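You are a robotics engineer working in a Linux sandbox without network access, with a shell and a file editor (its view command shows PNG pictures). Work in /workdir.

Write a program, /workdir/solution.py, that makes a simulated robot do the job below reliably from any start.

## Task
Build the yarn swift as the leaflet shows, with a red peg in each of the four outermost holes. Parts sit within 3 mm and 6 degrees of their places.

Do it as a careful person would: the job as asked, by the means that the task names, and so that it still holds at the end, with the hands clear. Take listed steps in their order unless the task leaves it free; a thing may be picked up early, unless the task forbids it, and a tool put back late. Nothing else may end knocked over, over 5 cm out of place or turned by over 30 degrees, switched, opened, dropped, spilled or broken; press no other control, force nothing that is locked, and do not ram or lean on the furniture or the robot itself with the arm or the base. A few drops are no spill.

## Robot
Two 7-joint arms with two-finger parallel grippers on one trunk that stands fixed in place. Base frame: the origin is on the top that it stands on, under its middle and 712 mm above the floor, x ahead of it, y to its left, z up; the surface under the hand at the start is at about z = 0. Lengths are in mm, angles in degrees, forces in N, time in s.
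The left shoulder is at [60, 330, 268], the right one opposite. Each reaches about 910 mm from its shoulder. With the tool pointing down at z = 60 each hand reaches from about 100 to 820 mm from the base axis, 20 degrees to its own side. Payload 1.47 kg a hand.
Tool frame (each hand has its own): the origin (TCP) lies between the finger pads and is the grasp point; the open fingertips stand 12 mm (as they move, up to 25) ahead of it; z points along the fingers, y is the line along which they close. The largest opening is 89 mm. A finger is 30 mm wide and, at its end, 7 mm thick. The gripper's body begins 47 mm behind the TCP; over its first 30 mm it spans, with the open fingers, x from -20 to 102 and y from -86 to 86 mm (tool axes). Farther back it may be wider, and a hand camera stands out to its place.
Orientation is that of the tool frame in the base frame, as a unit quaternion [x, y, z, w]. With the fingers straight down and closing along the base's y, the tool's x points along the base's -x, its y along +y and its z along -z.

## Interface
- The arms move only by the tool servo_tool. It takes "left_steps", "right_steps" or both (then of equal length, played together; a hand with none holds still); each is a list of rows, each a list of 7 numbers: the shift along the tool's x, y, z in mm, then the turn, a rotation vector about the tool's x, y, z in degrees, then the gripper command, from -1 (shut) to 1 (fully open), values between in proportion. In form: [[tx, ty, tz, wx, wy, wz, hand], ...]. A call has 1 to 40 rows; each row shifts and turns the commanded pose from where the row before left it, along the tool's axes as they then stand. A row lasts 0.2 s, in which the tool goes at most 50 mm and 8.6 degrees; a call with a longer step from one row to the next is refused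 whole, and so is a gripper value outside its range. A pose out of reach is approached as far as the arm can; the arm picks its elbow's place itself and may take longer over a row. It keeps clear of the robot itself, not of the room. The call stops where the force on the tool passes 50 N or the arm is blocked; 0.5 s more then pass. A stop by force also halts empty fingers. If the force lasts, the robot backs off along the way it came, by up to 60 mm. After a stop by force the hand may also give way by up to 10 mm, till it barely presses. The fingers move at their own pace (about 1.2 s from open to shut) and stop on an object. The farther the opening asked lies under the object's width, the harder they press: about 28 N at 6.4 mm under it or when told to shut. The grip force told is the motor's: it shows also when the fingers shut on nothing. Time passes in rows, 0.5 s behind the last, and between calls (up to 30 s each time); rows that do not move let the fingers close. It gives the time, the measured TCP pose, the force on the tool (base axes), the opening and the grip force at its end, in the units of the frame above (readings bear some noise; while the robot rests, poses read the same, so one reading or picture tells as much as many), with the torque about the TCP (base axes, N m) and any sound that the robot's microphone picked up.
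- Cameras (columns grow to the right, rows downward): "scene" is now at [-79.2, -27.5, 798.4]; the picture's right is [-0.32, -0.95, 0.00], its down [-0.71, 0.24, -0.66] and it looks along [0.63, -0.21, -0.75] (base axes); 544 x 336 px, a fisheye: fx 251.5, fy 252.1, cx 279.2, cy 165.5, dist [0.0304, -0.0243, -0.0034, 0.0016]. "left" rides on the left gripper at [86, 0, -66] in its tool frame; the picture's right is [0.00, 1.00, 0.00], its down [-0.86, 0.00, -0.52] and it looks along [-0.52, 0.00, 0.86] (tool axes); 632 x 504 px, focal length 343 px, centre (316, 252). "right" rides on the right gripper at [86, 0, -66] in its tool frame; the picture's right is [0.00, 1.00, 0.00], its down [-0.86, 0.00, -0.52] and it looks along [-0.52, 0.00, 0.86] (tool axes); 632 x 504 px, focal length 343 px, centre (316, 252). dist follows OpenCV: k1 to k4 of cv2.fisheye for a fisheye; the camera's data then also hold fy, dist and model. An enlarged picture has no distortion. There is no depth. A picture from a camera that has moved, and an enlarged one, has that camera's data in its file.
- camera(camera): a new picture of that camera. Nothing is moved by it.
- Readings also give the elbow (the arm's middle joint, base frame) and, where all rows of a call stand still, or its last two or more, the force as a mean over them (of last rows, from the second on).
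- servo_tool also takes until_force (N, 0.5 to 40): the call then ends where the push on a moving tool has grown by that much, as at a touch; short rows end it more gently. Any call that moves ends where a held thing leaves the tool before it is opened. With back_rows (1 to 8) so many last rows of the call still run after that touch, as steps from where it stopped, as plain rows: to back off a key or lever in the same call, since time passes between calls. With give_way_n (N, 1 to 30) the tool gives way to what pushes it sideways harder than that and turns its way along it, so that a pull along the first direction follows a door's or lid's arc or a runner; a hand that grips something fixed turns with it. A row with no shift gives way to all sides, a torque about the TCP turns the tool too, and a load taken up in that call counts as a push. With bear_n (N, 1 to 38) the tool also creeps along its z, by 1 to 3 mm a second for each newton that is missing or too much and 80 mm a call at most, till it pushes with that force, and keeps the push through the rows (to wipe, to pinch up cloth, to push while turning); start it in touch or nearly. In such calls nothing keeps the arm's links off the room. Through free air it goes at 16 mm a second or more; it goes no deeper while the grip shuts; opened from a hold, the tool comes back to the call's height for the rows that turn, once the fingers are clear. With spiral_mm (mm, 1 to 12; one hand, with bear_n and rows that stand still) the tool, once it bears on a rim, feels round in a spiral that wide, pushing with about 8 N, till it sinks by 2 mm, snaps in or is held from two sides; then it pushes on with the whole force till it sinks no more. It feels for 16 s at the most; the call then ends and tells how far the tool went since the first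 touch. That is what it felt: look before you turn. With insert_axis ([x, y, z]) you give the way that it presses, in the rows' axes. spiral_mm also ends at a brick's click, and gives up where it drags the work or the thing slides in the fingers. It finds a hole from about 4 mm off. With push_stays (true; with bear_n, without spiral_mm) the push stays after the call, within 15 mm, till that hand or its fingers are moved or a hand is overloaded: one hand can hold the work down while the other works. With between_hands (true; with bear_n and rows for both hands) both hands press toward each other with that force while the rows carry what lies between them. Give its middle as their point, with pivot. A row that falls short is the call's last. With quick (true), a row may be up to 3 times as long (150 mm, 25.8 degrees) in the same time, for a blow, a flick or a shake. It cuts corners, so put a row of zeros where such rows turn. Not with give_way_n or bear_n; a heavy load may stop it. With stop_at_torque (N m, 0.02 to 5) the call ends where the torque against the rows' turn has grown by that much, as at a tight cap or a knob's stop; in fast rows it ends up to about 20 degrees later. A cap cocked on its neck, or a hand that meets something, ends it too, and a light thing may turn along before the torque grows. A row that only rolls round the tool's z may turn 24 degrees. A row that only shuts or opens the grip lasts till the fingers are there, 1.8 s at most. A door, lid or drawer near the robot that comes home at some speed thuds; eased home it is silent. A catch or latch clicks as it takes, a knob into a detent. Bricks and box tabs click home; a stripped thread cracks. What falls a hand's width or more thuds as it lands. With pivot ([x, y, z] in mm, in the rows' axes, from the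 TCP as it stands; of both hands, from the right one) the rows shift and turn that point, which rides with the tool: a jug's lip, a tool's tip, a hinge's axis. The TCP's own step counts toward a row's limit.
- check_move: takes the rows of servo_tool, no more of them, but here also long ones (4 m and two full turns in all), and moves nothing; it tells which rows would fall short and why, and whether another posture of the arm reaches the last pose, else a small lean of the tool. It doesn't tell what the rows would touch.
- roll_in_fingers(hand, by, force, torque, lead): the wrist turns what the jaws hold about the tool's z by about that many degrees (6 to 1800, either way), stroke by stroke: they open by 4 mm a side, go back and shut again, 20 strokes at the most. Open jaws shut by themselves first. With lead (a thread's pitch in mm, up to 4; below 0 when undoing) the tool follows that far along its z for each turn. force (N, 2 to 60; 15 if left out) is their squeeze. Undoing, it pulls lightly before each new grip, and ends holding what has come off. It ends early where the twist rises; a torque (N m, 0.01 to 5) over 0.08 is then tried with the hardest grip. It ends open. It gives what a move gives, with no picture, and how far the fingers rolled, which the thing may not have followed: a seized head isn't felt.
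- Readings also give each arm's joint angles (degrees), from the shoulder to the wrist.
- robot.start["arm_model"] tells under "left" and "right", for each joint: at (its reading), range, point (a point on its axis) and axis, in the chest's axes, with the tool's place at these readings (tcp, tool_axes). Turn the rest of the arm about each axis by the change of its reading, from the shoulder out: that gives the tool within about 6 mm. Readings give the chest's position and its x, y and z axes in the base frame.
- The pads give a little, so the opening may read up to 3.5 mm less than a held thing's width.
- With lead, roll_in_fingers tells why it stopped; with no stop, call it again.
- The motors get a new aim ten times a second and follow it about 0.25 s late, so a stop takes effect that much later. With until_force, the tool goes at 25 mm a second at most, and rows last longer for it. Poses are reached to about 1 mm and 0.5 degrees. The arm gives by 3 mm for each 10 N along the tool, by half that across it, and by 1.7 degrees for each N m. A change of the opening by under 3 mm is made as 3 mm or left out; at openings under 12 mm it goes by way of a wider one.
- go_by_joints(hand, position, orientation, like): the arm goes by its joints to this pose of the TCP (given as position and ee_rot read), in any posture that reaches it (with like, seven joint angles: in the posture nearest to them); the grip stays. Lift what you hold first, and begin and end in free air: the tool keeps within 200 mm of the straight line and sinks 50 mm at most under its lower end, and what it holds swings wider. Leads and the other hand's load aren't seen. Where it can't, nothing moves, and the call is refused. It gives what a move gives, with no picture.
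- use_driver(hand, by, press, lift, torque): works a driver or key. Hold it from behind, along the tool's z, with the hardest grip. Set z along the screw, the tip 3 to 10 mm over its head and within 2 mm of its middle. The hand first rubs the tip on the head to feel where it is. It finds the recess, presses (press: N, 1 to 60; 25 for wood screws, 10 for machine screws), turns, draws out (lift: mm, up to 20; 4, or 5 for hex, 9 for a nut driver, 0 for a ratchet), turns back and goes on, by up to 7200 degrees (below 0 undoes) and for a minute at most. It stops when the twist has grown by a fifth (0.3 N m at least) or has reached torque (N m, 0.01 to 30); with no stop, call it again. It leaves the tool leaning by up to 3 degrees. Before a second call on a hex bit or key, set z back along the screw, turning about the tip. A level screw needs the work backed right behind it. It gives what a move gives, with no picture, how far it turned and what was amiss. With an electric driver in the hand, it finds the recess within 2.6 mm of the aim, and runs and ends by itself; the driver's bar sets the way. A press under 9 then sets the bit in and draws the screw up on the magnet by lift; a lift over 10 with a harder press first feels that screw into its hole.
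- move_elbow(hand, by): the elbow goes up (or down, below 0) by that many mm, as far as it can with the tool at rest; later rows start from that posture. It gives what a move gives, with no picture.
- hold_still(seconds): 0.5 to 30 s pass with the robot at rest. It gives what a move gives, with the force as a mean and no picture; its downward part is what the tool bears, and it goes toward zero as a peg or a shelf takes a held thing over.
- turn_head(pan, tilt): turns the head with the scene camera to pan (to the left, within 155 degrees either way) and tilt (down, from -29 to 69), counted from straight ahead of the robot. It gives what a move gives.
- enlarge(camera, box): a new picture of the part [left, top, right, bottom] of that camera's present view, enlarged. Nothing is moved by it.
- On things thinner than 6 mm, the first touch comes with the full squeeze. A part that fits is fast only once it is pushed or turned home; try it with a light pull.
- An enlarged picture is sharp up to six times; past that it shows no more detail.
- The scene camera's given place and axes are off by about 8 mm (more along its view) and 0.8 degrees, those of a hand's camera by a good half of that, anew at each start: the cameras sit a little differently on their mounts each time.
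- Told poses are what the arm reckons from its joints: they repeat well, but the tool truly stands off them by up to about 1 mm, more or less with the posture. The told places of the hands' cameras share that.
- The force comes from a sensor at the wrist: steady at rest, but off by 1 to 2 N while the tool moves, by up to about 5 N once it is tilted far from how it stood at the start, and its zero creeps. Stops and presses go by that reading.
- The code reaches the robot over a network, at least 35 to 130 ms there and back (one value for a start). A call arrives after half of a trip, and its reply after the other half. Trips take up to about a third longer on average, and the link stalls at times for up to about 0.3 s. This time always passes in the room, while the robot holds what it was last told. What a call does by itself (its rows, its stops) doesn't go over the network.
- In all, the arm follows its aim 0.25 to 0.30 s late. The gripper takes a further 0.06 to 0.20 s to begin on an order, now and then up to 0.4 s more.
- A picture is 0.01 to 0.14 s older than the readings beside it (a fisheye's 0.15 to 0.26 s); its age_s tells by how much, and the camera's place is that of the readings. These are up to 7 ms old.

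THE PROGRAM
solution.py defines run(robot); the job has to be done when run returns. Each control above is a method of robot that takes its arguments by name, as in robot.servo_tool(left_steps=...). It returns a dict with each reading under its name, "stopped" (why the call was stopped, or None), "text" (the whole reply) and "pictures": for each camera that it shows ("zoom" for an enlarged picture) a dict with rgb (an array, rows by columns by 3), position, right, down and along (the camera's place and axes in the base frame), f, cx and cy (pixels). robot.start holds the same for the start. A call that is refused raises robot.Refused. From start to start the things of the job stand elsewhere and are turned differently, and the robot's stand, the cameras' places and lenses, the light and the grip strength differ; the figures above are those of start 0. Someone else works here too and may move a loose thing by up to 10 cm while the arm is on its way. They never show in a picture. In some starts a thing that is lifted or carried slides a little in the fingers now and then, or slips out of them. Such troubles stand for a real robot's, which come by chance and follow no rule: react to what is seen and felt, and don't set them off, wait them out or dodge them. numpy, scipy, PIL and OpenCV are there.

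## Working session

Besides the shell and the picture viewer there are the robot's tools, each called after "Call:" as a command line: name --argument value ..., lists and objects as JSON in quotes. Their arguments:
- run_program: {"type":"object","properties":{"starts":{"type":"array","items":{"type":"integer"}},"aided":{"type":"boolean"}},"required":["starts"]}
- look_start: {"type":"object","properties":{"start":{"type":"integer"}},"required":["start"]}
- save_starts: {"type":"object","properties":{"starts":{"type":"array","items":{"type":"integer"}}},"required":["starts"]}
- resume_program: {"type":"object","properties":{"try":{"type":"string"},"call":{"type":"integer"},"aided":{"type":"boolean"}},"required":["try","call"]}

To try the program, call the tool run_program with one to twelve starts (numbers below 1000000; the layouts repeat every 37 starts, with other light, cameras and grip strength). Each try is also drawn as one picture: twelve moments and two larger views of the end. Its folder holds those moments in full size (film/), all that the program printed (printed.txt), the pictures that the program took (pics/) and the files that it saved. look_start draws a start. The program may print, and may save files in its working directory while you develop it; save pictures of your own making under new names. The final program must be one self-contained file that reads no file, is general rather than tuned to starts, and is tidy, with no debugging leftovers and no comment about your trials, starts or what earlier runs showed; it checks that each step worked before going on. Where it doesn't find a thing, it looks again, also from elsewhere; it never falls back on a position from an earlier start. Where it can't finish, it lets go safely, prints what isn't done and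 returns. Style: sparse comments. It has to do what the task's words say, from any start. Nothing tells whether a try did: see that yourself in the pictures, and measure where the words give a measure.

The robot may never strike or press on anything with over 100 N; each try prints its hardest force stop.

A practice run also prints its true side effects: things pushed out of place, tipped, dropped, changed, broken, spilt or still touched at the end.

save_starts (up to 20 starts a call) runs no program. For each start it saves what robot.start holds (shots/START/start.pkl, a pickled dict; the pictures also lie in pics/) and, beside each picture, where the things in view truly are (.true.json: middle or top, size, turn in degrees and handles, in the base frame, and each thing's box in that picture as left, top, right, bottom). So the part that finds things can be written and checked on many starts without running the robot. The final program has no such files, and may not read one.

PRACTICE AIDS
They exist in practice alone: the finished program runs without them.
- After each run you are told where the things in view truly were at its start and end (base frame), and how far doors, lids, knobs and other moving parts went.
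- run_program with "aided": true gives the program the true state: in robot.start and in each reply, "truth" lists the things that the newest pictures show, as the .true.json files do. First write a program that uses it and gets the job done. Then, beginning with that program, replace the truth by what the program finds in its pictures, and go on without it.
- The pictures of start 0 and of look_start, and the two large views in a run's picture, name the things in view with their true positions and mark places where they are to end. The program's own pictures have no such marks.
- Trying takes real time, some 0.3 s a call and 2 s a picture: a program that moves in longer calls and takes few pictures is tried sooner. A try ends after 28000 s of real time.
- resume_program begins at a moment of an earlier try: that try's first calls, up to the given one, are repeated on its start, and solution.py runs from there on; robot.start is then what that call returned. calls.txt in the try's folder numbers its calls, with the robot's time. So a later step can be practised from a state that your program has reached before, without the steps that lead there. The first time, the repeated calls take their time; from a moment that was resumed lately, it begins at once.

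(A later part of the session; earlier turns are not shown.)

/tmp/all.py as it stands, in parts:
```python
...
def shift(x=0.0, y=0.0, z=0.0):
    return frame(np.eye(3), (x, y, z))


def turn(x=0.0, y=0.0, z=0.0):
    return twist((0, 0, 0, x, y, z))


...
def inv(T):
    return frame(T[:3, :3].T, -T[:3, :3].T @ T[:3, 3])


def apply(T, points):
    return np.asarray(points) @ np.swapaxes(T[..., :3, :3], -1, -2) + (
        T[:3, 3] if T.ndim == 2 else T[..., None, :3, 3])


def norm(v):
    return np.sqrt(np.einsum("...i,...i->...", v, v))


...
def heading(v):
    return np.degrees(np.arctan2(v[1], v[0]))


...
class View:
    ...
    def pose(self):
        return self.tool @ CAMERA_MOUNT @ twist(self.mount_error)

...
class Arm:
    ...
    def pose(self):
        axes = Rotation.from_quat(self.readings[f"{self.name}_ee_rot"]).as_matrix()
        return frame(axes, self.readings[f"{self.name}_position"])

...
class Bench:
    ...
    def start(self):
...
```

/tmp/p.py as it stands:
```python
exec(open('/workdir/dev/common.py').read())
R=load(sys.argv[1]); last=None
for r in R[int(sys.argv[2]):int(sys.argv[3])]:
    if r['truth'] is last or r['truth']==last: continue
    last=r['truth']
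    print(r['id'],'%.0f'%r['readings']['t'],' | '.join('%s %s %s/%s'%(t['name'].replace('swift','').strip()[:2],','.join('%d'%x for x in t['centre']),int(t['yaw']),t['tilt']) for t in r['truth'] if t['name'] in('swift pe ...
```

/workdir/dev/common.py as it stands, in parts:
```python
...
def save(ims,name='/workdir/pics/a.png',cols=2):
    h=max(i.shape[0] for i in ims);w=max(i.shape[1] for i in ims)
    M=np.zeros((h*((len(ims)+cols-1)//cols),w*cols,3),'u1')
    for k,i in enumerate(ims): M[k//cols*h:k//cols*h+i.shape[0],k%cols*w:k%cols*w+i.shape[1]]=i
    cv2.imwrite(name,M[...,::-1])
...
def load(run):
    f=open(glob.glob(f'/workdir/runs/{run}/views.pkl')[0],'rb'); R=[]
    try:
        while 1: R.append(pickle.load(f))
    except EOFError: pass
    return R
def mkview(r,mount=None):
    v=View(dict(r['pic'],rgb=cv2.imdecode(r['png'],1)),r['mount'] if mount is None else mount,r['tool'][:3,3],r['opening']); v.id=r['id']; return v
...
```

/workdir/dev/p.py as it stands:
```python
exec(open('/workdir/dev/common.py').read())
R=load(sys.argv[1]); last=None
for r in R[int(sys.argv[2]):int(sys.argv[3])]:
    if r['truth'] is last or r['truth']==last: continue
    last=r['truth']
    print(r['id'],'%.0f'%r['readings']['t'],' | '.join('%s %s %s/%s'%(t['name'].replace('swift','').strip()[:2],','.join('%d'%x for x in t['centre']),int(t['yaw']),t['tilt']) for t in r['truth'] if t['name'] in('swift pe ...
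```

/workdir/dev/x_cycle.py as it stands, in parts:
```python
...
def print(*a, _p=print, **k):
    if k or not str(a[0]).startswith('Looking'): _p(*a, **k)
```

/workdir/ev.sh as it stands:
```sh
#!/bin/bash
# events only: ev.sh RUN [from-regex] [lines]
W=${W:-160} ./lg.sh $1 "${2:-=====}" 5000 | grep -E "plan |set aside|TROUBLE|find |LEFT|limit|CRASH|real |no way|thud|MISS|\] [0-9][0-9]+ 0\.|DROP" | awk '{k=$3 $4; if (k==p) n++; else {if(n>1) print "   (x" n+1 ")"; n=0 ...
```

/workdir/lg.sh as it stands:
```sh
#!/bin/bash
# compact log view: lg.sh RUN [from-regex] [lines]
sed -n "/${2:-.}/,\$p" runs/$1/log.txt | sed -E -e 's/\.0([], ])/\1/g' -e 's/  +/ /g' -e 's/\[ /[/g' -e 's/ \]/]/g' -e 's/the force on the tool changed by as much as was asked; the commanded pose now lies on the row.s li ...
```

View /workdir/pics/a.png

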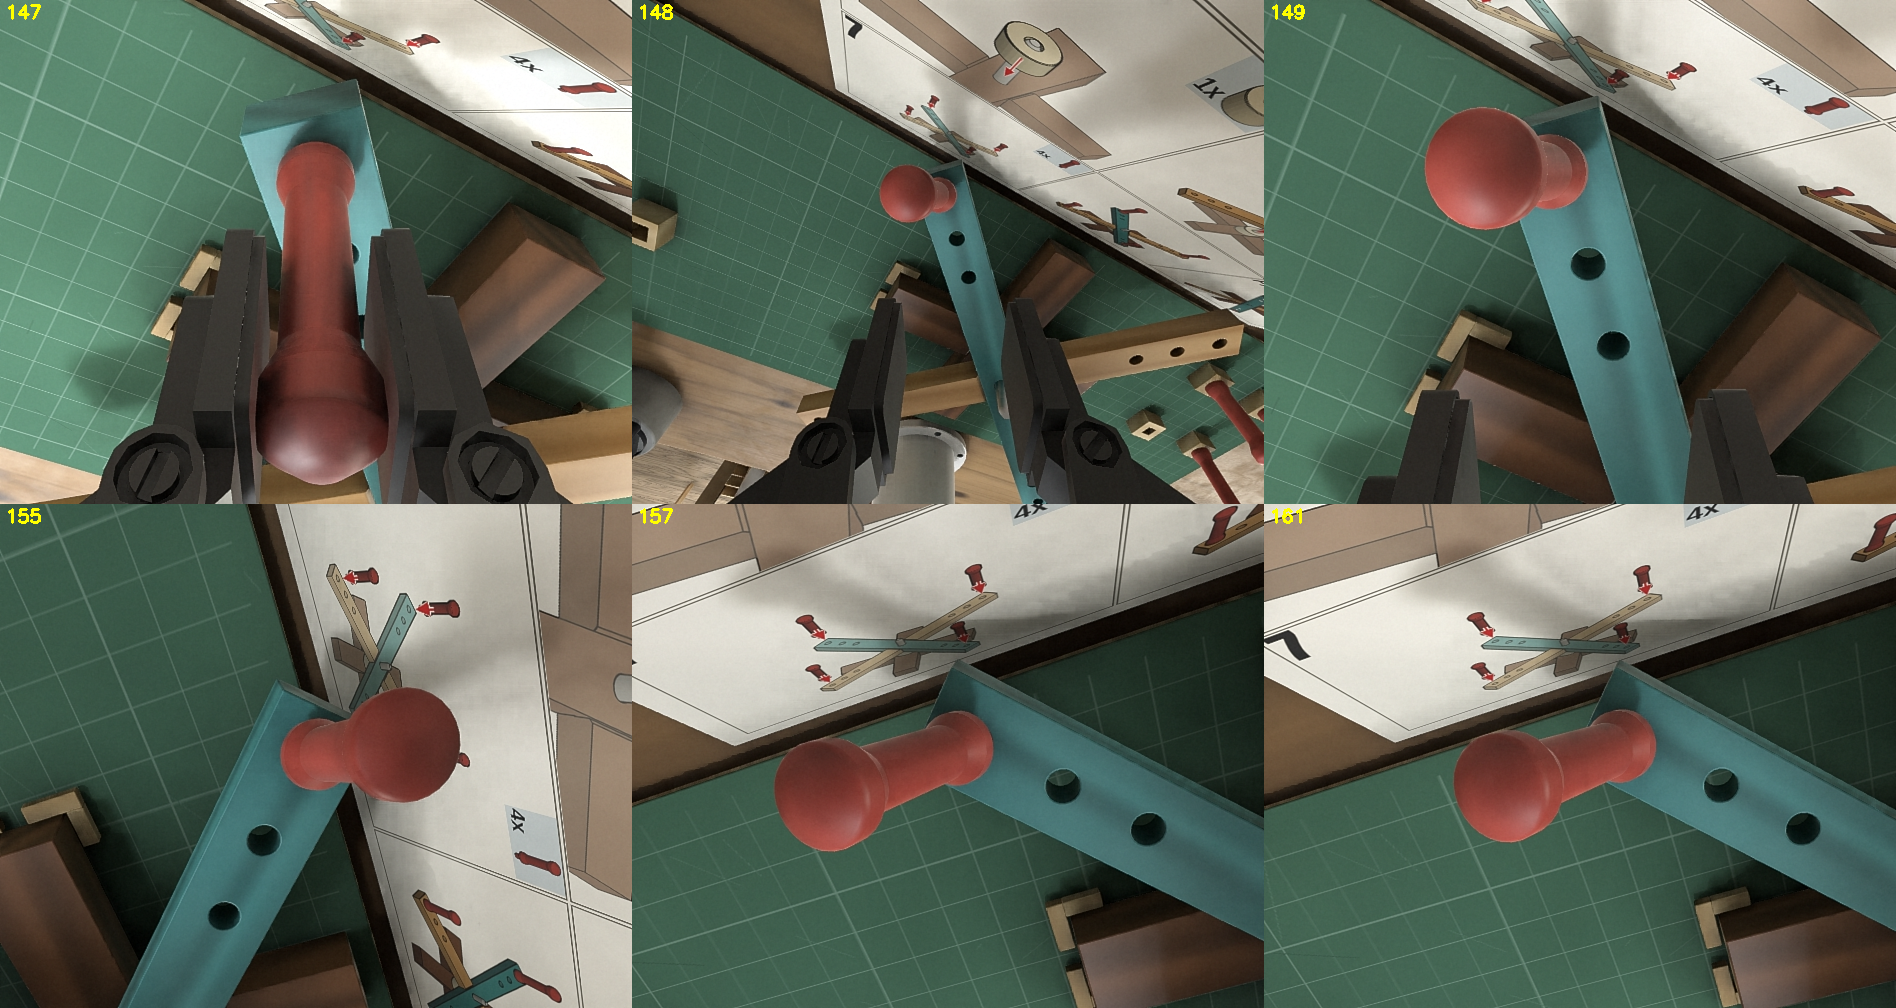

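```bash
cd /workdir && cat > dev/r.py <<'EOF'
# r.py RUN...: believed roll/pitch of the bars around each peg release
exec(open('/workdir/dev/common.py').read())
for run in sys.argv[1:]:
    R=load(run); print(run); n=0
    for i in range(1,len(R)-3):
        a,b=R[i-1],R[i]
        if a['held'] is not None and a['held']>=5 and b['held'] is None and n<6:
            n+=1
            k=a['held']; c=R[i+2]
            def s(r):
                P=[p for _,p in r['parts']]
                o=''
                for j in (4,5):
                    if P[j] is None: o+=' -'; continue
                    Q=P[j]@turn(z=0 if P[j][0,0]>0 else 180)
                    o+=' | z%.1f roll%5.1f end%5.1f yaw%6.1f'%(Q[2,3],np.degrees(Q[2,1]),165*Q[2,0],heading(Q[:,0]))
                return o+' peg '+(str(P[k][:3,3].round(1)) if P[k] is not None else 'None')
            print(' ',i,s(b)); print('     ',s(c))
EOF
python dev/r.py 030_start3 030_start4 030_start7 030_start15 030_start16
```

```text
030_start3
  87  | z60.8 roll  0.5 end  0.3 yaw -45.2 | z60.7 roll  0.2 end -0.9 yaw  45.1 peg [ 284.7 -349.2   60.7]
       | z60.7 roll  0.3 end  0.3 yaw -45.1 | z60.6 roll -0.2 end -1.9 yaw  45.3 peg [ 284.9 -348.9   60.6]
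  107  | z60.9 roll  0.2 end  0.1 yaw -45.1 | z60.4 roll  0.4 end -2.2 yaw  45.2 peg [ 401.5 -232.2   99.9]
       | z60.2 roll -0.1 end -0.3 yaw -45.3 | z60.0 roll  0.6 end -3.7 yaw  45.1 peg [ 402.4 -232.7   99.3]
  125  | z60.7 roll  0.3 end  0.0 yaw -45.2 | z60.5 roll  0.1 end -1.6 yaw  45.2 peg [ 401.5 -232.8   99.7]
       | z60.7 roll -0.2 end -0.2 yaw -45.2 | z60.2 roll  0.2 end -3.0 yaw  45.1 peg [ 401.9 -232.1   98.9]
  141  | z60.8 roll -0.1 end -1.8 yaw -45.0 | z60.4 roll  0.9 end -2.3 yaw  45.3 peg [ 401.2 -465.9  100.1]
       | z60.9 roll -0.1 end -1.9 yaw -45.0 | z60.3 roll  0.8 end -2.6 yaw  45.3 peg [ 401.3 -465.9  101.2]
  159  | z60.9 roll  0.3 end  2.2 yaw -45.0 | z60.3 roll -0.3 end -2.1 yaw  44.8 peg [ 168.8 -232.4   99.5]
       | z61.6 roll  0.3 end  2.2 yaw -44.9 | z60.8 roll -0.3 end -1.7 yaw  44.8 peg [ 169.  -232.5  100.7]
  181  | z61.3 roll  2.2 end -0.3 yaw -45.5 | z60.5 roll  0.2 end  1.6 yaw  45.1 peg [ 168.6 -465.8  100.1]
       | z61.0 roll  1.4 end  0.6 yaw -45.5 | z60.2 roll -0.2 end -0.4 yaw  44.9 peg [ 168.7 -464.7  102.1]
030_start4
  89  | z60.6 roll  0.4 end  0.5 yaw -45.4 | z61.1 roll -0.4 end -1.1 yaw  44.2 peg [ 286.3 -349.8   61.1]
       | z60.3 roll  0.6 end  1.1 yaw -45.4 | z61.1 roll  0.1 end  0.6 yaw  44.0 peg [ 286.2 -349.7   61.1]
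  105  | z60.2 roll -0.3 end  1.6 yaw -45.1 | z60.8 roll -0.1 end -1.7 yaw  44.2 peg [ 404.8 -235.4   99.7]
       | z60.3 roll -0.0 end  1.5 yaw -45.2 | z61.1 roll  0.2 end -1.4 yaw  44.0 peg [ 405.3 -235.2  102. ]
  125  | z60.9 roll  0.1 end -0.9 yaw -46.0 | z61.6 roll  1.5 end  1.2 yaw  43.3 peg [ 399.6 -467.8  100.6]
       | z60.6 roll  0.2 end -1.1 yaw -46.4 | z61.2 roll  1.5 end  1.9 yaw  43.0 peg [ 399.2 -468.3  101.3]
  143  | z61.1 roll  0.8 end  0.3 yaw -45.7 | z61.5 roll  0.9 end  1.0 yaw  43.9 peg [ 170.7 -230.7  101.2]
       | z60.9 roll  0.7 end  0.1 yaw -45.6 | z61.1 roll  1.1 end  0.7 yaw  43.9 peg [ 170.7 -230.7  100.9]
  177  | z60.9 roll  1.0 end -0.9 yaw -47.0 | z61.0 roll  0.5 end  1.4 yaw  43.3 peg [ 166.  -463.6  100.5]
       | z60.8 roll  1.0 end -0.4 yaw -47.0 | z60.8 roll  0.1 end  1.6 yaw  43.4 peg [ 166.2 -463.7  100.7]
030_start7
  83  | z60.7 roll  0.6 end  0.1 yaw -45.1 | z60.8 roll -0.3 end -0.2 yaw  44.9 peg [ 285.1 -349.2   60.8]
       | z60.7 roll  0.7 end -0.4 yaw -45.3 | z60.8 roll -0.0 end  0.2 yaw  45.1 peg [ 285.  -349.2   60.8]
  99  | z60.5 roll  0.1 end -0.7 yaw -45.4 | z60.2 roll  0.2 end -0.7 yaw  45.0 peg [ 401.5 -232.9  100.2]
       | z60.3 roll  0.3 end -0.8 yaw -45.3 | z60.3 roll  0.1 end -0.7 yaw  45.0 peg [ 401.6 -232.9  101.3]
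  117  | z60.5 roll -0.2 end -1.7 yaw -45.1 | z60.4 roll  0.3 end -1.1 yaw  45.0 peg [ 400.3 -465.6   99.5]
       | z60.5 roll -0.3 end -1.6 yaw -45.2 | z60.1 roll  0.1 end -1.4 yaw  45.0 peg [ 400.4 -465.8  101. ]
  137  | z61.4 roll  0.8 end  2.3 yaw -44.7 | z61.2 roll -1.2 end -0.0 yaw  45.5 peg [ 168.8 -232.3   99.9]
       | z61.8 roll  1.0 end  1.7 yaw -44.8 | z61.4 roll -0.9 end  0.0 yaw  45.5 peg [ 168.7 -232.2  101. ]
  165  | z61.0 roll  2.4 end -0.1 yaw -45.6 | z60.3 roll  1.1 end  2.1 yaw  44.9 peg [ 168.1 -466.4   99.4]
       | z60.8 roll  2.2 end  1.2 yaw -45.7 | z60.5 roll  0.5 end  1.9 yaw  44.6 peg [ 167.9 -466.2  100.8]
030_start15
  69  | z60.6 roll  0.1 end -0.1 yaw -45.0 | z44.3 roll  0.3 end  0.9 yaw  89.9 peg [ 164.5 -470.8   44.3]
       | z60.6 roll  0.1 end -0.1 yaw -45.0 | z44.3 roll  0.3 end  0.9 yaw  89.9 peg [ 164.5 -470.8   44.3]
  85  | z60.3 roll  0.3 end  0.3 yaw -45.0 | z60.8 roll -0.1 end  0.7 yaw  45.0 peg [ 286.3 -249.9   60.8]
       | z60.4 roll  0.2 end  0.2 yaw -45.0 | z60.5 roll -0.0 end -1.6 yaw  44.9 peg [ 285.9 -249.7   60.5]
  103  | z60.4 roll  0.2 end  0.6 yaw -44.6 | z60.1 roll  0.2 end -1.9 yaw  45.3 peg [ 401.2 -132.9  100.2]
       | z60.4 roll -0.6 end  0.7 yaw -44.6 | z60.4 roll  0.1 end -4.5 yaw  45.3 peg [ 401.7 -132.3   98.8]
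  119  | z60.6 roll  0.4 end  0.4 yaw -44.7 | z60.4 roll  0.0 end -1.9 yaw  45.4 peg [ 401.2 -132.6  100.6]
       | z60.7 roll  1.1 end  0.1 yaw -42.6 | z60.5 roll  0.1 end -0.0 yaw  47.5 peg None
  137  | z60.7 roll  0.7 end  0.1 yaw -42.6 | z60.7 roll -0.8 end -1.8 yaw  47.4 peg [ 155.1 -562.    16.5]
       | z60.7 roll  0.7 end  0.1 yaw -42.6 | z60.7 roll -0.8 end -1.8 yaw  47.4 peg [ 155.2 -561.8   16.8]
  147  | z60.7 roll  0.7 end  0.1 yaw -42.6 | z60.7 roll -0.8 end -1.8 yaw  47.4 peg [ 299.7 -183.8  258. ]
       | z60.7 roll  0.7 end  0.1 yaw -42.6 | z60.7 roll -0.8 end -1.8 yaw  47.4 peg [ 299.6 -183.7  256.6]
030_start16
  91  | z60.2 roll  0.6 end  0.2 yaw -45.3 | z60.6 roll -0.1 end -0.5 yaw  44.7 peg [ 285.4 -350.3   60.6]
       | z60.5 roll  0.6 end  0.1 yaw -45.3 | z60.4 roll  0.0 end -1.8 yaw  44.8 peg [ 285.4 -350.2   60.4]
  111  | z60.2 roll  0.7 end  0.9 yaw -44.9 | z59.9 roll  0.1 end -1.9 yaw  45.3 peg [ 399.9 -232.7  100. ]
       | z60.0 roll -0.3 end  1.3 yaw -43.2 | z60.1 roll -0.3 end -5.1 yaw  47.0 peg [ 399.3 -226.9   99.5]
  129  | z60.2 roll  0.8 end -0.3 yaw -44.5 | z60.2 roll -0.0 end -1.3 yaw  45.5 peg [ 399.4 -233.4  100.3]
       | z60.5 roll  0.6 end -0.3 yaw -44.5 | z60.7 roll  0.1 end -4.3 yaw  45.5 peg [ 400.1 -232.7   99.1]
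  149  | z60.4 roll  0.8 end -0.6 yaw -44.6 | z60.4 roll -0.4 end -0.3 yaw  45.6 peg [ 400.8 -233.   100.4]
       | z60.4 roll  0.4 end -0.4 yaw -47.0 | z60.5 roll -0.3 end -2.6 yaw  43.2 peg None
  163  | z61.1 roll  0.5 end  1.2 yaw -46.8 | z61.4 roll -0.1 end -2.3 yaw  43.2 peg [ 299.6 -183.9  258. ]
       | z61.1 roll  0.5 end  1.2 yaw -46.8 | z61.4 roll -0.1 end -2.3 yaw  43.2 peg [ 298.7 -183.9  258.7]
  179  | z60.2 roll  0.6 end  0.7 yaw -46.0 | z59.9 roll -0.1 end -1.8 yaw  44.2 peg [ 401.9 -232.9   99.5]
       | z60.6 roll  0.1 end  1.1 yaw -46.0 | z60.6 roll  0.2 end -3.2 yaw  44.3 peg [ 402.4 -233.9   99.7]
```

```bash
cd /workdir && sed -n 320,328p runs/030_start15/calls.txt | cut -c1-200; cat > solution.py <<'EOF'
import numpy as np
def run(robot):
    g=33.3/44.5-1
    p0=np.array(robot.start['right_position'])
    def st(tag,r=None):
        c=robot.camera(camera='right'); T=c['truth']
        s=' | '.join('%s %s %s/%s'%(t['name'].replace('swift','').strip()[:2],','.join('%d'%x for x in t['centre']),int(t['yaw']),t['tilt']) for t in T if t['name'] in('swift peg','teal swift arm') and t['centre'][2]!=53)
        print(tag,'%.1f'%c['t'],(r or {}).get('heard',''),s)
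        return any(t['name']=='swift peg' and t['centre'][2]>95 for t in T)
    st('start')
    for k in range(6):
        r=robot.servo_tool(right_steps=[[0,0,0,0,0,0,g]])
        if not st('open',r): return
        if k==0:
            r=robot.servo_tool(right_steps=[[0,0,-12,0,0,0,g]]*5+[[0,0,0,0,0,0,g]]*2)
            if not st('lift',r): return
            robot.servo_tool(right_steps=[[0,0,12,0,0,0,g]]*5+[[0,0,0,0,0,0,g]]*2)
        robot.servo_tool(right_steps=[[0,0,0,0,0,0,-1]])
EOF
```

```text
320 407.0 s enlarge
321 409.3 s servo_tool
322 409.4 s camera
323 409.6 s enlarge
324 411.1 s servo_tool
325 412.9 s servo_tool
326 413.0 s camera
327 413.2 s enlarge
328 415.1 s servo_tool
```

Call:
resume_program --try "030_start15" --call 323 --aided true

```text
start 15: the program crashed; ended at 410 s after 1 calls; force stops 0; side effects: swift peg0 is still touched; picture: runs/031_start15/film.png
truly, at the start (base frame, mm): swift cross foot middle [352.0, 47.0, 18.0], turned 76.0 degrees; swift spindle middle [255.0, 50.0, 50.0], turned -90.0 degrees; swift collar middle [367.0, -150.0, 17.0], turned -52.0 degrees; plain swift arm middle [152.0, -13.0, 15.0], turned -102.0 degrees; teal swift arm middle [150.0, -445.0, 15.0], turned -90.0 degrees; swift peg middle [255.0, -480.0, 53.0], turned -90.0 degrees; swift peg middle [255.0, -565.0, 53.0], turned -90.0 degrees; swift peg middle [345.0, -480.0, 53.0], turned -90.0 degrees; swift peg middle [345.0, -565.0, 53.0], turned -90.0 degrees; jute pouch middle [635.0, 7.0, 310.0], turned -90.0 degrees; twine roll middle [624.0, -233.0, 246.0], turned -90.0 degrees; yarn swift leaflet middle [510.0, -250.0, 133.0], turned -90.0 degrees; twine roll middle [624.0, -233.0, 322.0], turned -90.0 degrees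; twine roll middle [624.0, -297.0, 246.0], turned -90.0 degrees; big clear tub middle [624.0, -297.0, 296.0], turned -90.0 degrees; twine roll middle [624.0, -297.0, 322.0], turned -90.0 degrees
truly, at the end (base frame, mm): swift cross foot middle [285.0, -250.0, 18.0], turned 0.0 degrees; swift spindle middle [285.0, -250.0, 54.0], turned -134.0 degrees; swift collar middle [285.0, -250.0, 41.0], turned -66.0 degrees; plain swift arm middle [286.0, -250.0, 61.0], turned 135.0 degrees; teal swift arm middle [286.0, -250.0, 61.0], turned -135.0 degrees; swift peg middle [402.0, -133.0, 101.0], turned -14.0 degrees; swift peg middle [255.0, -565.0, 53.0], turned -90.0 degrees; swift peg middle [345.0, -480.0, 53.0], turned -90.0 degrees; swift peg middle [345.0, -565.0, 53.0], turned -90.0 degrees; yarn swift leaflet middle [510.0, -250.0, 133.0], turned -90.0 degrees; swift bottom foot middle [285.0, -250.0, 18.0], turned -90.0 degrees; swift project board middle [265.0, -250.0, 14.0], turned -90.0 degrees; felt pen middle [612.0, -24.0, 298.0], turned 56.0 degrees; paper towel roll middle [590.0, 533.0, 302.0], turned 90.0 degrees; twine roll middle [624.0, -297.0, 246.0], turned -90.0 degrees; felt pen middle [612.0, 5.0, 302.0], turned 50.0 degrees
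truly, parts that move: left socket flap turns from 0 (shut) to 95 (open) degrees: -0 at the start, -0 to -0 on the way, -0 at the end
Traceback (most recent call last):
  File "solution.py", line 10, in run
    st('start')
    ~~^^^^^^^^^
  File "solution.py", line 8, in st
    print(tag,'%.1f'%c['t'],(r or {}).get('heard',''),s)
                     ~^^^^^
KeyError: 't'
```

```bash
cd /workdir && sed -i "s/'%.1f'%c\['t'\],//" solution.py
```

```text
(no output)
```

Call:
resume_program --try "030_start15" --call 323 --aided true

```text
start 15: the program ran to its end; ended at 411 s after 3 calls; force stops 0; side effects: none; picture: runs/032_start15/film.png
truly, at the start (base frame, mm): swift cross foot middle [352.0, 47.0, 18.0], turned 76.0 degrees; swift spindle middle [255.0, 50.0, 50.0], turned -90.0 degrees; swift collar middle [367.0, -150.0, 17.0], turned -52.0 degrees; plain swift arm middle [152.0, -13.0, 15.0], turned -102.0 degrees; teal swift arm middle [150.0, -445.0, 15.0], turned -90.0 degrees; swift peg middle [255.0, -480.0, 53.0], turned -90.0 degrees; swift peg middle [255.0, -565.0, 53.0], turned -90.0 degrees; swift peg middle [345.0, -480.0, 53.0], turned -90.0 degrees; swift peg middle [345.0, -565.0, 53.0], turned -90.0 degrees; jute pouch middle [635.0, 7.0, 310.0], turned -90.0 degrees; twine roll middle [624.0, -233.0, 246.0], turned -90.0 degrees; yarn swift leaflet middle [510.0, -250.0, 133.0], turned -90.0 degrees; twine roll middle [624.0, -233.0, 322.0], turned -90.0 degrees; twine roll middle [624.0, -297.0, 246.0], turned -90.0 degrees; big clear tub middle [624.0, -297.0, 296.0], turned -90.0 degrees; twine roll middle [624.0, -297.0, 322.0], turned -90.0 degrees
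truly, at the end (base frame, mm): swift cross foot middle [285.0, -250.0, 18.0], turned 0.0 degrees; swift spindle middle [286.0, -249.0, 54.0], turned -141.0 degrees; plain swift arm middle [287.0, -249.0, 61.0], turned 134.0 degrees; teal swift arm middle [287.0, -248.0, 62.0], turned -136.0 degrees; swift peg middle [407.0, -128.0, 91.0], turned 35.0 degrees; swift peg middle [255.0, -565.0, 53.0], turned -90.0 degrees; swift peg middle [345.0, -480.0, 53.0], turned -90.0 degrees; swift peg middle [345.0, -565.0, 53.0], turned -90.0 degrees; yarn swift leaflet middle [510.0, -250.0, 133.0], turned -90.0 degrees; swift bottom foot middle [285.0, -250.0, 18.0], turned -90.0 degrees; swift project board middle [265.0, -250.0, 14.0], turned -90.0 degrees; twine roll middle [624.0, -233.0, 246.0], turned -90.0 degrees; felt pen middle [612.0, -24.0, 298.0], turned 56.0 degrees; paper towel roll middle [590.0, 533.0, 302.0], turned 90.0 degrees; twine roll middle [624.0, -297.0, 246.0], turned -90.0 degrees; felt pen middle [612.0, 5.0, 302.0], turned 50.0 degrees
start  te 286,-250,61 -135/1 | pe 402,-133,101 -14/0
open  te 287,-248,62 -136/4 | pe 407,-128,91 38/10
```

```bash
cd /workdir && cat > /tmp/w.py <<'EOF'
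exec(open('/workdir/dev/common.py').read())
D=collections.defaultdict(list)
for run in sorted(glob.glob('/workdir/runs/030_*')):
    R=load(os.path.basename(run))
    for a,b in zip(R,R[1:]):
        if a['held'] is None and b['held'] is not None:
            k=a['arm']+'_contact_force'
            D[b['parts'][b['held']][0]].append(b['readings'][k][2]-a['readings'][k][2])
for k,v in D.items(): print(k,len(v),'%.2f %.2f'%(np.mean(v),np.std(v)))
EOF
timeout 300 python /tmp/w.py; ls runs/032_start15 runs/032_start15/pics
```

```text
cross foot 11 -1.34 0.11
spindle 11 -1.05 0.22
collar 10 -0.43 0.26
plain arm 10 -1.43 0.20
teal arm 13 -1.37 0.33
peg 57 -0.32 0.18
runs/032_start15:
calls.txt
film
film.png
pics
printed.txt
solution.py

runs/032_start15/pics:
361_zoom.json
361_zoom.png
362_right.json
362_right.png
364_right.json
364_right.png
```

```bash
cd /workdir && ls runs/026_start7/film runs/030_start4/film; python -c "
from PIL import Image
im=Image.open('runs/026_start7/film.png'); print(im.size)"; for s in 3 4 7 8 9 10; do python dev/p.py 026_start$s -3 -1 | tail -1; done
```

```text
runs/026_start7/film:
00_0s.png
01_62s.png
02_118s.png
03_196s.png
04_311s.png
05_486s.png
06_673s.png
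07_872s.png
08_1079s.png
09_1339s.png
10_1652s.png
11_2007s.png

runs/030_start4/film:
00_0s.png
01_25s.png
02_58s.png
03_86s.png
04_114s.png
05_144s.png
06_191s.png
07_237s.png
08_303s.png
09_366s.png
10_453s.png
11_560s.png
(1280, 1000)
398 1263 sp 284,-351,54 -146/2 | pl 285,-351,61 146/0 | te 285,-351,61 -124/1 | pe 417,-286,26 -155/66 | pe 376,-289,15 -4/91 | pe 217,-232,16 -124/89
319 1041 pl 284,-349,61 -45/0 | te 284,-349,61 45/0 | pe 156,-89,16 1/89 | pe 167,-232,101 -1/0
602 2003 sp 247,-302,54 -129/2 | pl 287,-770,9 0/0 | te 199,132,9 0/0 | pe 329,-277,16 9/89 | pe 397,-654,14 66/94 | pe 402,-245,16 7/90
450 1508 sp 287,-301,54 -147/1 | pl 286,-301,61 127/0 | te 286,-301,61 38/0 | pe 186,-170,101 170/0 | pe 328,-361,26 -178/103 | pe 408,-310,16 0/89
404 1407 pl 211,-320,61 148/0 | te 192,-309,70 -122/0 | pe 385,-284,16 142/89 | pe 284,-162,17 17/89 | pe 167,-123,17 -16/89 | pe 78,-103,11 -58/89
350 1114 sp 284,249,54 -169/1 | pl 285,249,61 -51/0 | te 285,249,61 39/0 | pe 414,351,101 -39/0 | pe 409,229,15 -179/89 | pe 325,-474,11 64/89 | pe 342,161,17 51/89
```

View /workdir/runs/026_start9/film.png

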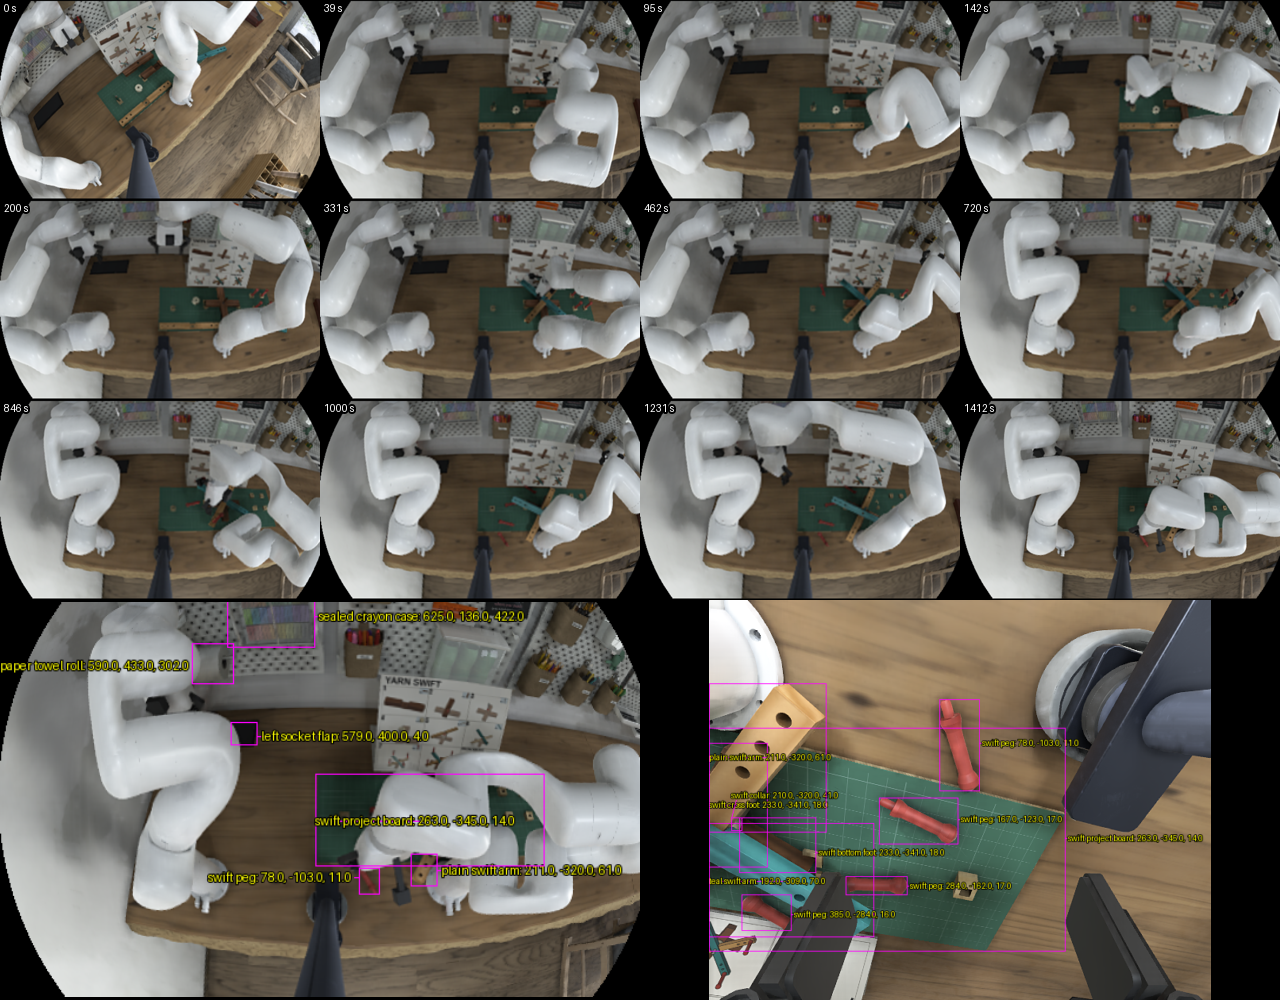

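```bash
cd /workdir && cat > dev/gap.py <<'EOF'
exec(open('/workdir/dev/common.py').read())
for run in sys.argv[1:]:
    R=load(run); out=[]; cur=[]
    for i in range(1,len(R)-1):
        a,b=R[i],R[i+1]
        if a['held'] is None or a['held']<6 or a['pic']['f']<400: continue
        P=[p for _,p in b['parts']]; peg=P[a['held']]
        if peg is None or P[4] is None or P[5] is None: continue
        j,s=min(((j,s) for j in (4,5) for s in (-1,1)),key=lambda js:norm(apply(P[js[0]],(165*js[1],0,40))-peg[:3,3]))
        hole=apply(P[j],(165*s,0,9)); v=mkview(a)
        e,h=apply(inv(peg),[v.pose[:3,3],hole]); d=h-e; p=e-d*(e[:2]@d[:2])/(d[:2]@d[:2])
        if norm(h[:2])<4 and peg[2,3]<113:
            cur.append('%.1f@%.1f'%(-31-p[2],peg[2,3]))
            if b['held'] is None: out.append('pt'[j-4]+'-+'[int(hole[0]>285)]+' '+' '.join(cur[:1]+cur[-1:])); cur=[]
    print(run[4:],' | '.join(out[:6]))
EOF
timeout 500 python dev/gap.py $(cd runs; ls -d 030_*)
```

```text
start10 t+ 10.1@110.6 0.2@100.3 | p+ 7.7@108.5 0.2@100.8 | t- 7.3@108.1 0.2@99.7 | t- 4.8@106.4 0.2@99.6 | t- 10.7@111.6 0.6@100.5 | p- 6.6@107.5 0.3@100.3
start11 t+ 6.6@107.4 -0.1@101.0 | p- 10.1@109.9 0.8@101.2 | p+ 6.6@108.0 0.6@99.5 | t- 7.9@108.2 -0.0@101.1
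start15 t+ 8.6@107.0 1.6@100.2 | t+ 8.4@106.9 1.7@100.6 | t+ 12.4@110.7 3.2@100.1 | p- 11.2@111.7 -0.3@99.3 | p+ 9.7@111.0 0.4@100.4 | t- 7.4@110.0 0.1@100.8
start16 t+ 9.9@107.5 1.9@100.0 | t+ 8.9@107.6 2.0@100.3 | t+ 11.6@110.2 0.9@100.4 | t+ 9.8@108.3 1.4@99.5 | p+ 7.5@107.4 0.1@99.6 | p+ 10.7@110.6 0.0@100.4
start17 t+ 11.6@111.8 0.5@100.6 | p- 11.9@112.0 -0.6@100.3 | p+ 10.3@111.0 0.3@100.6 | t- 8.9@107.0 0.3@99.5
start3 t+ 10.4@107.4 0.3@99.9 | t+ 13.4@111.6 0.5@99.7 | p+ 9.2@111.2 0.8@100.1 | p- 8.5@109.3 -0.2@99.5 | t- 4.1@106.5 0.3@100.1
start4 t+ 10.5@111.1 0.8@99.7 | p+ 8.6@110.2 0.7@100.6 | p- 10.8@112.4 -0.1@101.2 | t- 8.9@110.2 -0.6@100.5
start7 t+ 10.6@111.1 0.4@100.2 | p+ 11.0@111.2 0.9@99.5 | p- 11.0@112.0 -0.2@99.9 | t- 10.2@111.3 -0.0@99.4
start8 t+ 11.6@110.5 1.8@100.7 | t+ 9.1@110.1 -0.3@99.6 | p+ 11.6@111.8 -0.3@99.0 | p- 5.6@106.8 0.4@100.5
start9 t+ 9.5@111.1 -0.1@99.9 | p+ 10.0@110.1 0.1@99.8 | p- 10.9@111.3 -0.3@100.2 | t+ 6.7@107.4 -0.4@100.4 | p+ 9.9@111.2 -0.0@99.6 | p- 9.1@110.4 0.4@100.7
```

```bash
cd /workdir && cat > solution.py <<'EOF'
import numpy as np
from scipy.spatial.transform import Rotation as R
np.set_printoptions(precision=2,suppress=True)
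def run(robot):
    Z=[[0,0,0,0,0,0,1]]*2
    last=[robot.servo_tool(right_steps=Z)]
    def go(tag,rows,**k):
        r=robot.servo_tool(right_steps=[list(map(float,x))+[1] for x in rows]+Z,**k); a=last[0]; last[0]=r
        A=R.from_quat(a['right_ee_rot'])
        print(tag,k and 'F' or '-',np.sum(rows,0),'got',A.inv().apply(np.subtract(r['right_position'],a['right_position'])),(A.inv()*R.from_quat(r['right_ee_rot'])).as_rotvec(degrees=True))
    for k in ({},{'until_force':5}):
        for d in (0.04,0.14,0.16,0.26,0.44):
            go(d,[[0,0,d,0,0,0]]*38,**k)
        go('zig',[[1.07*(-1)**(i//3),0,0.14,0,0,0] for i in range(36)],**k)
        go('zig',[[1.07*(-1)**(i//3),0,0.14,0,0,0] for i in range(36)],**k)
        go('zigy',[[0,1.07*(-1)**(i//3),0.14,0,0,0] for i in range(36)],**k)
        go('zigy',[[0,1.07*(-1)**(i//3),0.14,0,0,0] for i in range(36)],**k)
        go('rot',[[0,0,-1.5,0,0,0.14]]*38,**k)
EOF
```

```text
(no output)
```

Call:
run_program --starts '[0]' --aided true

```text
start 0: the program ran to its end; ended at 170 s after 21 calls; force stops 0; side effects: none; picture: runs/033_start0/film.png
truly, at the start (base frame, mm): swift cross foot middle [365.0, -140.0, 18.0], turned -90.0 degrees; swift collar middle [223.0, -325.0, 17.0], turned -18.0 degrees; plain swift arm middle [150.0, -205.0, 15.0], turned -90.0 degrees; teal swift arm middle [150.0, -595.0, 15.0], turned -90.0 degrees; swift peg middle [255.0, -630.0, 53.0], turned -90.0 degrees; swift peg middle [255.0, -715.0, 53.0], turned -90.0 degrees; swift peg middle [345.0, -630.0, 53.0], turned -90.0 degrees; swift peg middle [345.0, -715.0, 53.0], turned -90.0 degrees; jute pouch middle [635.0, -143.0, 310.0], turned -90.0 degrees; sealed crayon case middle [625.0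, 87.0, 422.0], turned -90.0 degrees; twine roll middle [624.0, -383.0, 322.0], turned -90.0 degrees; twine roll middle [624.0, -383.0, 246.0], turned -90.0 degrees; paper towel roll middle [590.0, 383.0, 302.0], turned 90.0 degrees; yarn swift leaflet middle [510.0, -400.0, 133.0], turned -90.0 degrees
truly, at the end (base frame, mm): swift cross foot middle [365.0, -140.0, 18.0], turned -90.0 degrees; swift collar middle [223.0, -325.0, 17.0], turned -18.0 degrees; plain swift arm middle [150.0, -205.0, 15.0], turned -90.0 degrees; teal swift arm middle [150.0, -595.0, 15.0], turned -90.0 degrees; swift peg middle [255.0, -630.0, 53.0], turned -90.0 degrees; swift peg middle [255.0, -715.0, 53.0], turned -90.0 degrees; swift peg middle [345.0, -630.0, 53.0], turned -90.0 degrees; swift peg middle [345.0, -715.0, 53.0], turned -90.0 degrees; jute pouch middle [635.0, -143.0, 310.0], turned -90.0 degrees; sealed crayon case middle [625.0, 87.0, 422.0], turned -90.0 degrees; twine roll middle [624.0, -383.0, 322.0], turned -90.0 degrees; twine roll middle [624.0, -383.0, 246.0], turned -90.0 degrees; paper towel roll middle [590.0, 383.0, 302.0], turned 90.0 degrees; yarn swift leaflet middle [510.0, -400.0, 133.0], turned -90.0 degrees
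0.04 - [0.   0.   1.52 0.   0.   0.  ] got [0. 0. 0.] [0. 0. 0.]
0.14 - [0.   0.   5.32 0.   0.   0.  ] got [0.3 0.1 4.1] [0. 0. 0.]
0.16 - [0.   0.   6.08 0.   0.   0.  ] got [-0.1  0.1  7.3] [0. 0. 0.]
0.26 - [0.   0.   9.88 0.   0.   0.  ] got [ 0.3  0.5 11.2] [0. 0. 0.]
0.44 - [ 0.    0.   16.72  0.    0.    0.  ] got [-0.2 -0.1 15.1] [0. 0. 0.]
zig - [-0.    0.    5.04  0.    0.    0.  ] got [ 0.3 -0.2  3.3] [0. 0. 0.]
zig - [-0.    0.    5.04  0.    0.    0.  ] got [-0.4  0.1  4.1] [0. 0. 0.]
zigy - [ 0.   -0.    5.04  0.    0.    0.  ] got [ 0.2 -0.   4. ] [0. 0. 0.]
zigy - [ 0.   -0.    5.04  0.    0.    0.  ] got [ 0.2 -0.6  2.8] [0. 0. 0.]
rot - [  0.     0.   -57.     0.     0.     5.32] got [ -0.3   0.2 -56. ] [ 0.11 -0.    4.93]
0.04 F [0.   0.   1.52 0.   0.   0.  ] got [0. 0. 0.] [0. 0. 0.]
0.14 F [0.   0.   5.32 0.   0.   0.  ] got [ 0.1 -0.   3.2] [0. 0. 0.]
0.16 F [0.   0.   6.08 0.   0.   0.  ] got [0.11 0.11 7.3 ] [0. 0. 0.]
0.26 F [0.   0.   9.88 0.   0.   0.  ] got [-1.    0.01 12.2 ] [0. 0. 0.]
0.44 F [ 0.    0.   16.72  0.    0.    0.  ] got [ 0.47 -0.31 14.9 ] [0. 0. 0.]
zig F [-0.    0.    5.04  0.    0.    0.  ] got [0.62 0.15 3.1 ] [0. 0. 0.]
zig F [-0.    0.    5.04  0.    0.    0.  ] got [ 0.2  -0.01  3.8 ] [0. 0. 0.]
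zigy F [ 0.   -0.    5.04  0.    0.    0.  ] got [-0.78  0.28  3.6 ] [0. 0. 0.]
zigy F [ 0.   -0.    5.04  0.    0.    0.  ] got [-0.15  0.62  4.3 ] [0. 0. 0.]
rot F [  0.     0.   -57.     0.     0.     5.32] got [  0.43  -0.86 -57.9 ] [0.   0.01 5.51]
```

```bash
cd /workdir && rm -rf src_bak3 && cp -r src src_bak3 && cat > /tmp/ly.py <<'EOF'
exec(open('/workdir/dev/common.py').read())
# all true lying pins in the kept runs
P=[]
for run in sorted(glob.glob('/workdir/runs/0[23]*')):
    if not os.path.exists(run+'/views.pkl'): continue
    R=load(os.path.basename(run)); seen=collections.Counter(); last=None
    for r in R:
        if r['truth'] is None or r['pic']['f']>400: continue
        for t in r['truth']:
            if t['name'] in('swift peg','swift spindle') and t['tilt']>30 and t['centre'][2]<45 and r['held'] is None:
                seen[(t['name'][6:],*t['centre'],t['yaw'],t['tilt'])]+=1
    yb=round(R[-1]['board'][1,3]) if R else 0; got=[]
    for k,n in seen.items():
        if n>=3 and not any(norm(np.subtract(k[1:3],g[1:3]))<12 for g in got): got.append(k); P.append((os.path.basename(run),yb,*k))
pickle.dump(P,open('/workdir/dev/lying.pkl','wb')); print(len(P))
im=np.full((700,1500,3),255,'u1'); f=lambda x,y:(int(750-y),int(600-x))
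def poly(T,l,w,c): cv2.polylines(im,[np.array([f(*apply(T,(a*l,b*w,0))[:2]) for a,b in((1,1),(1,-1),(-1,-1),(-1,1))])],True,c,1)
poly(shift(265),140,380,(0,150,0)); poly(shift(285),20,110,(100,50,0)); poly(shift(285),110,20,(100,50,0)); poly(shift(422),8,213,(0,0,0))
for a in(45,-45): poly(shift(285)@turn(z=a),180,16,(0,150,200))
for run,yb,n,x,y,z,yaw,tilt in P:
    d=46*np.array([np.cos(np.radians(yaw)),np.sin(np.radians(yaw))]); c=np.array([x,y-yb])
    cv2.line(im,f(*(c-d)),f(*(c+d)),(255,0,0) if n=='peg' else (80,80,80),3)
save([im],cols=1)
EOF
timeout 550 python /tmp/ly.py
```

```text
61
```

View /workdir/pics/a.png

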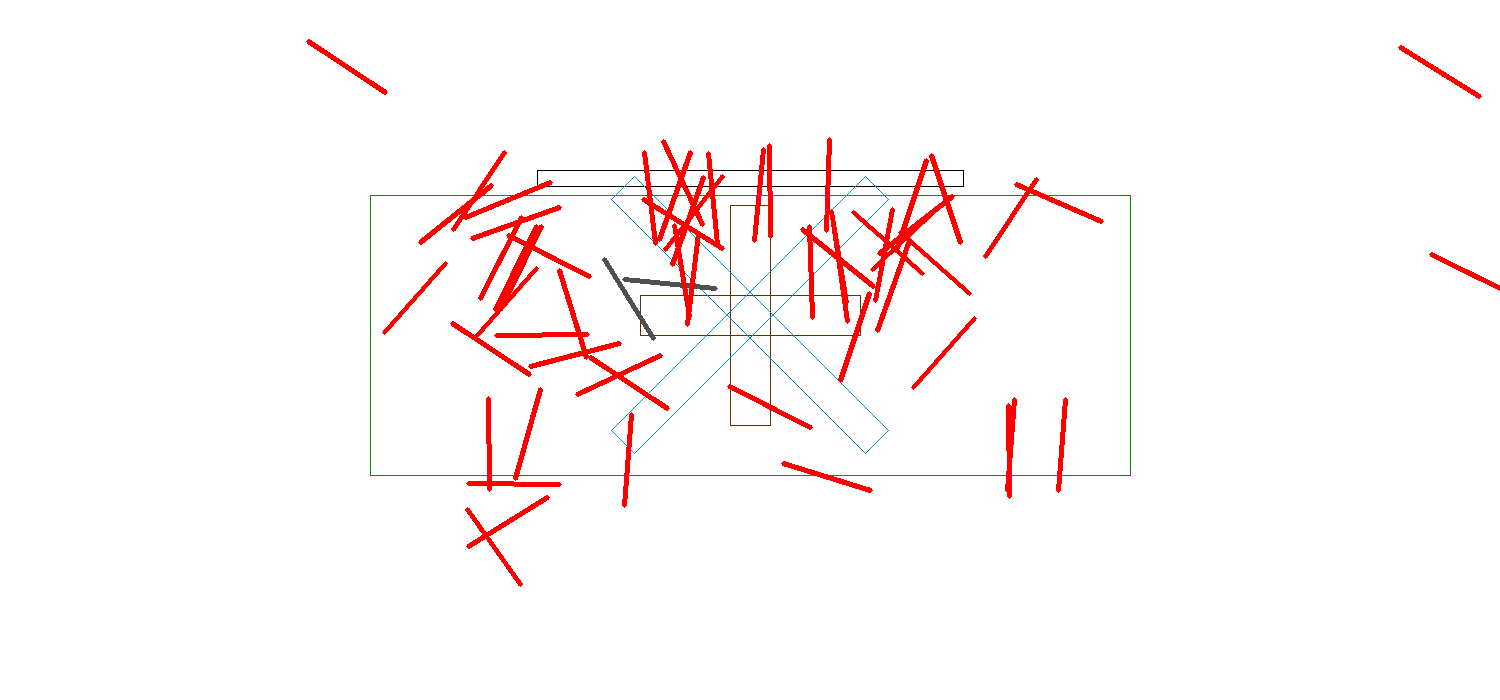

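```bash
cd /workdir && W=150 ./ev.sh 030_start8 "378 507" 60 | grep -v "MISS peg .* [3-7] 0\.[0-3]" | head -48; W=170 ./lg.sh 030_start11 "plan plain" 8
```

```text
[378 507] MISS peg [159 161] 2 0.20 [0.1 -5.2 1.4 1.8 -0.1 -0.5] T [411 -165 93] 58.0/24 e[-3.5 -4.3 -12.8]
[378 507] find peg 8 0.26 T [411 -165 93] 58.0/24 e[-7.2 -7.4 -19.3]
[386 516] MISS peg [163 165] 2 0.37 [1.3 2.4 0.6 -0.4 4. -0.7] T [411 -165 93] 58.0/24 e[-5.9 -5. -18.7]
[387 516] plan teal arm 2.8 0 12 [0. 0. 65.] [13.6 261.6 76. 32.5 -3.3 4.2] [13.3 260.1 78.8 32.9 -0. -0.] z 141
[398 533] .servo_tool None thud [314.7 -269 141] [0 -0.2 -1.5] 32.0
[400 533] locate teal arm [170 171] 55 0.98 [1.2 1.2 0.5 -0.4 0.2 0.] T [288 -297 126] 46.0/8 e[-0.1 0. -0.5]
[420 558] plan peg 0 0 24 [0. 0. 45.] [-35.1 348. 85.9 -9.9 0.1 -0.2] [23.3 369.8 133.5 -8. 0. -0.] z 206
[456 611] plan peg 0.5 0 24 [0. 0. 45.] [-55.6 345.3 85.9 -4.3 -0. -0.1] [-14.2 351.8 133.4 -0.1 0. -0.] z 131
   (x3)
[538 731] no way [380.1 -900.1 330. 180. 0. 0.] True
[538 731] find peg 8 0.80 T [343 -389 17] -170.0/89 e[0.3 0.3 -0.8]
[538 731] no plan peg 0 0 0.0
[538 731] no plan peg 0 0 0.0
   (x3)
[538 731] set aside peg
[538 731] no plan peg 0 0 0.0
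[553 752] no plan peg 0 0 0.0
   (x4)
[553 752] set aside peg
[553 752] no plan peg 0 0 0.0
[553 752] real 1041 cpu 90 pictures 242
[127 186] no plan plain arm 197 0 0.0
[127 186] no plan plain arm 197 0 0.0
[127 186] no plan plain arm 197 0 0.0
[128 186] plan plain arm 1.9 0 24 [0. 0. 30.] [74. 327. 32.5 15.9 1. 0.2] [-5.7 324.5 248.1 -59.3 0. 0.] z 83
[133 193] locate plain arm [55 56] 1 0.76 [0.1 -0.2 0.8 0. -0.2 0.1] T [150 -55 15] -90.0/0 e[0. 0.3 0.2]
[136 196] locate plain arm [55 56 57 58] 1 0.74 [0.1 0.2 -0.2 -0.1 -0.3 -0.] T [150 -55 15] -90.0/0 e[0.2 0.4 -0.]
[136 196] locate plain arm [56 58] 2 0.95 [0.1 0.1 -0. 0. 179.7 -0.1] T [150 -55 15] -90.0/0 e[0.2 0.6 -0.1]
[136 196] TROUBLE the plain arm lies the other way up
```

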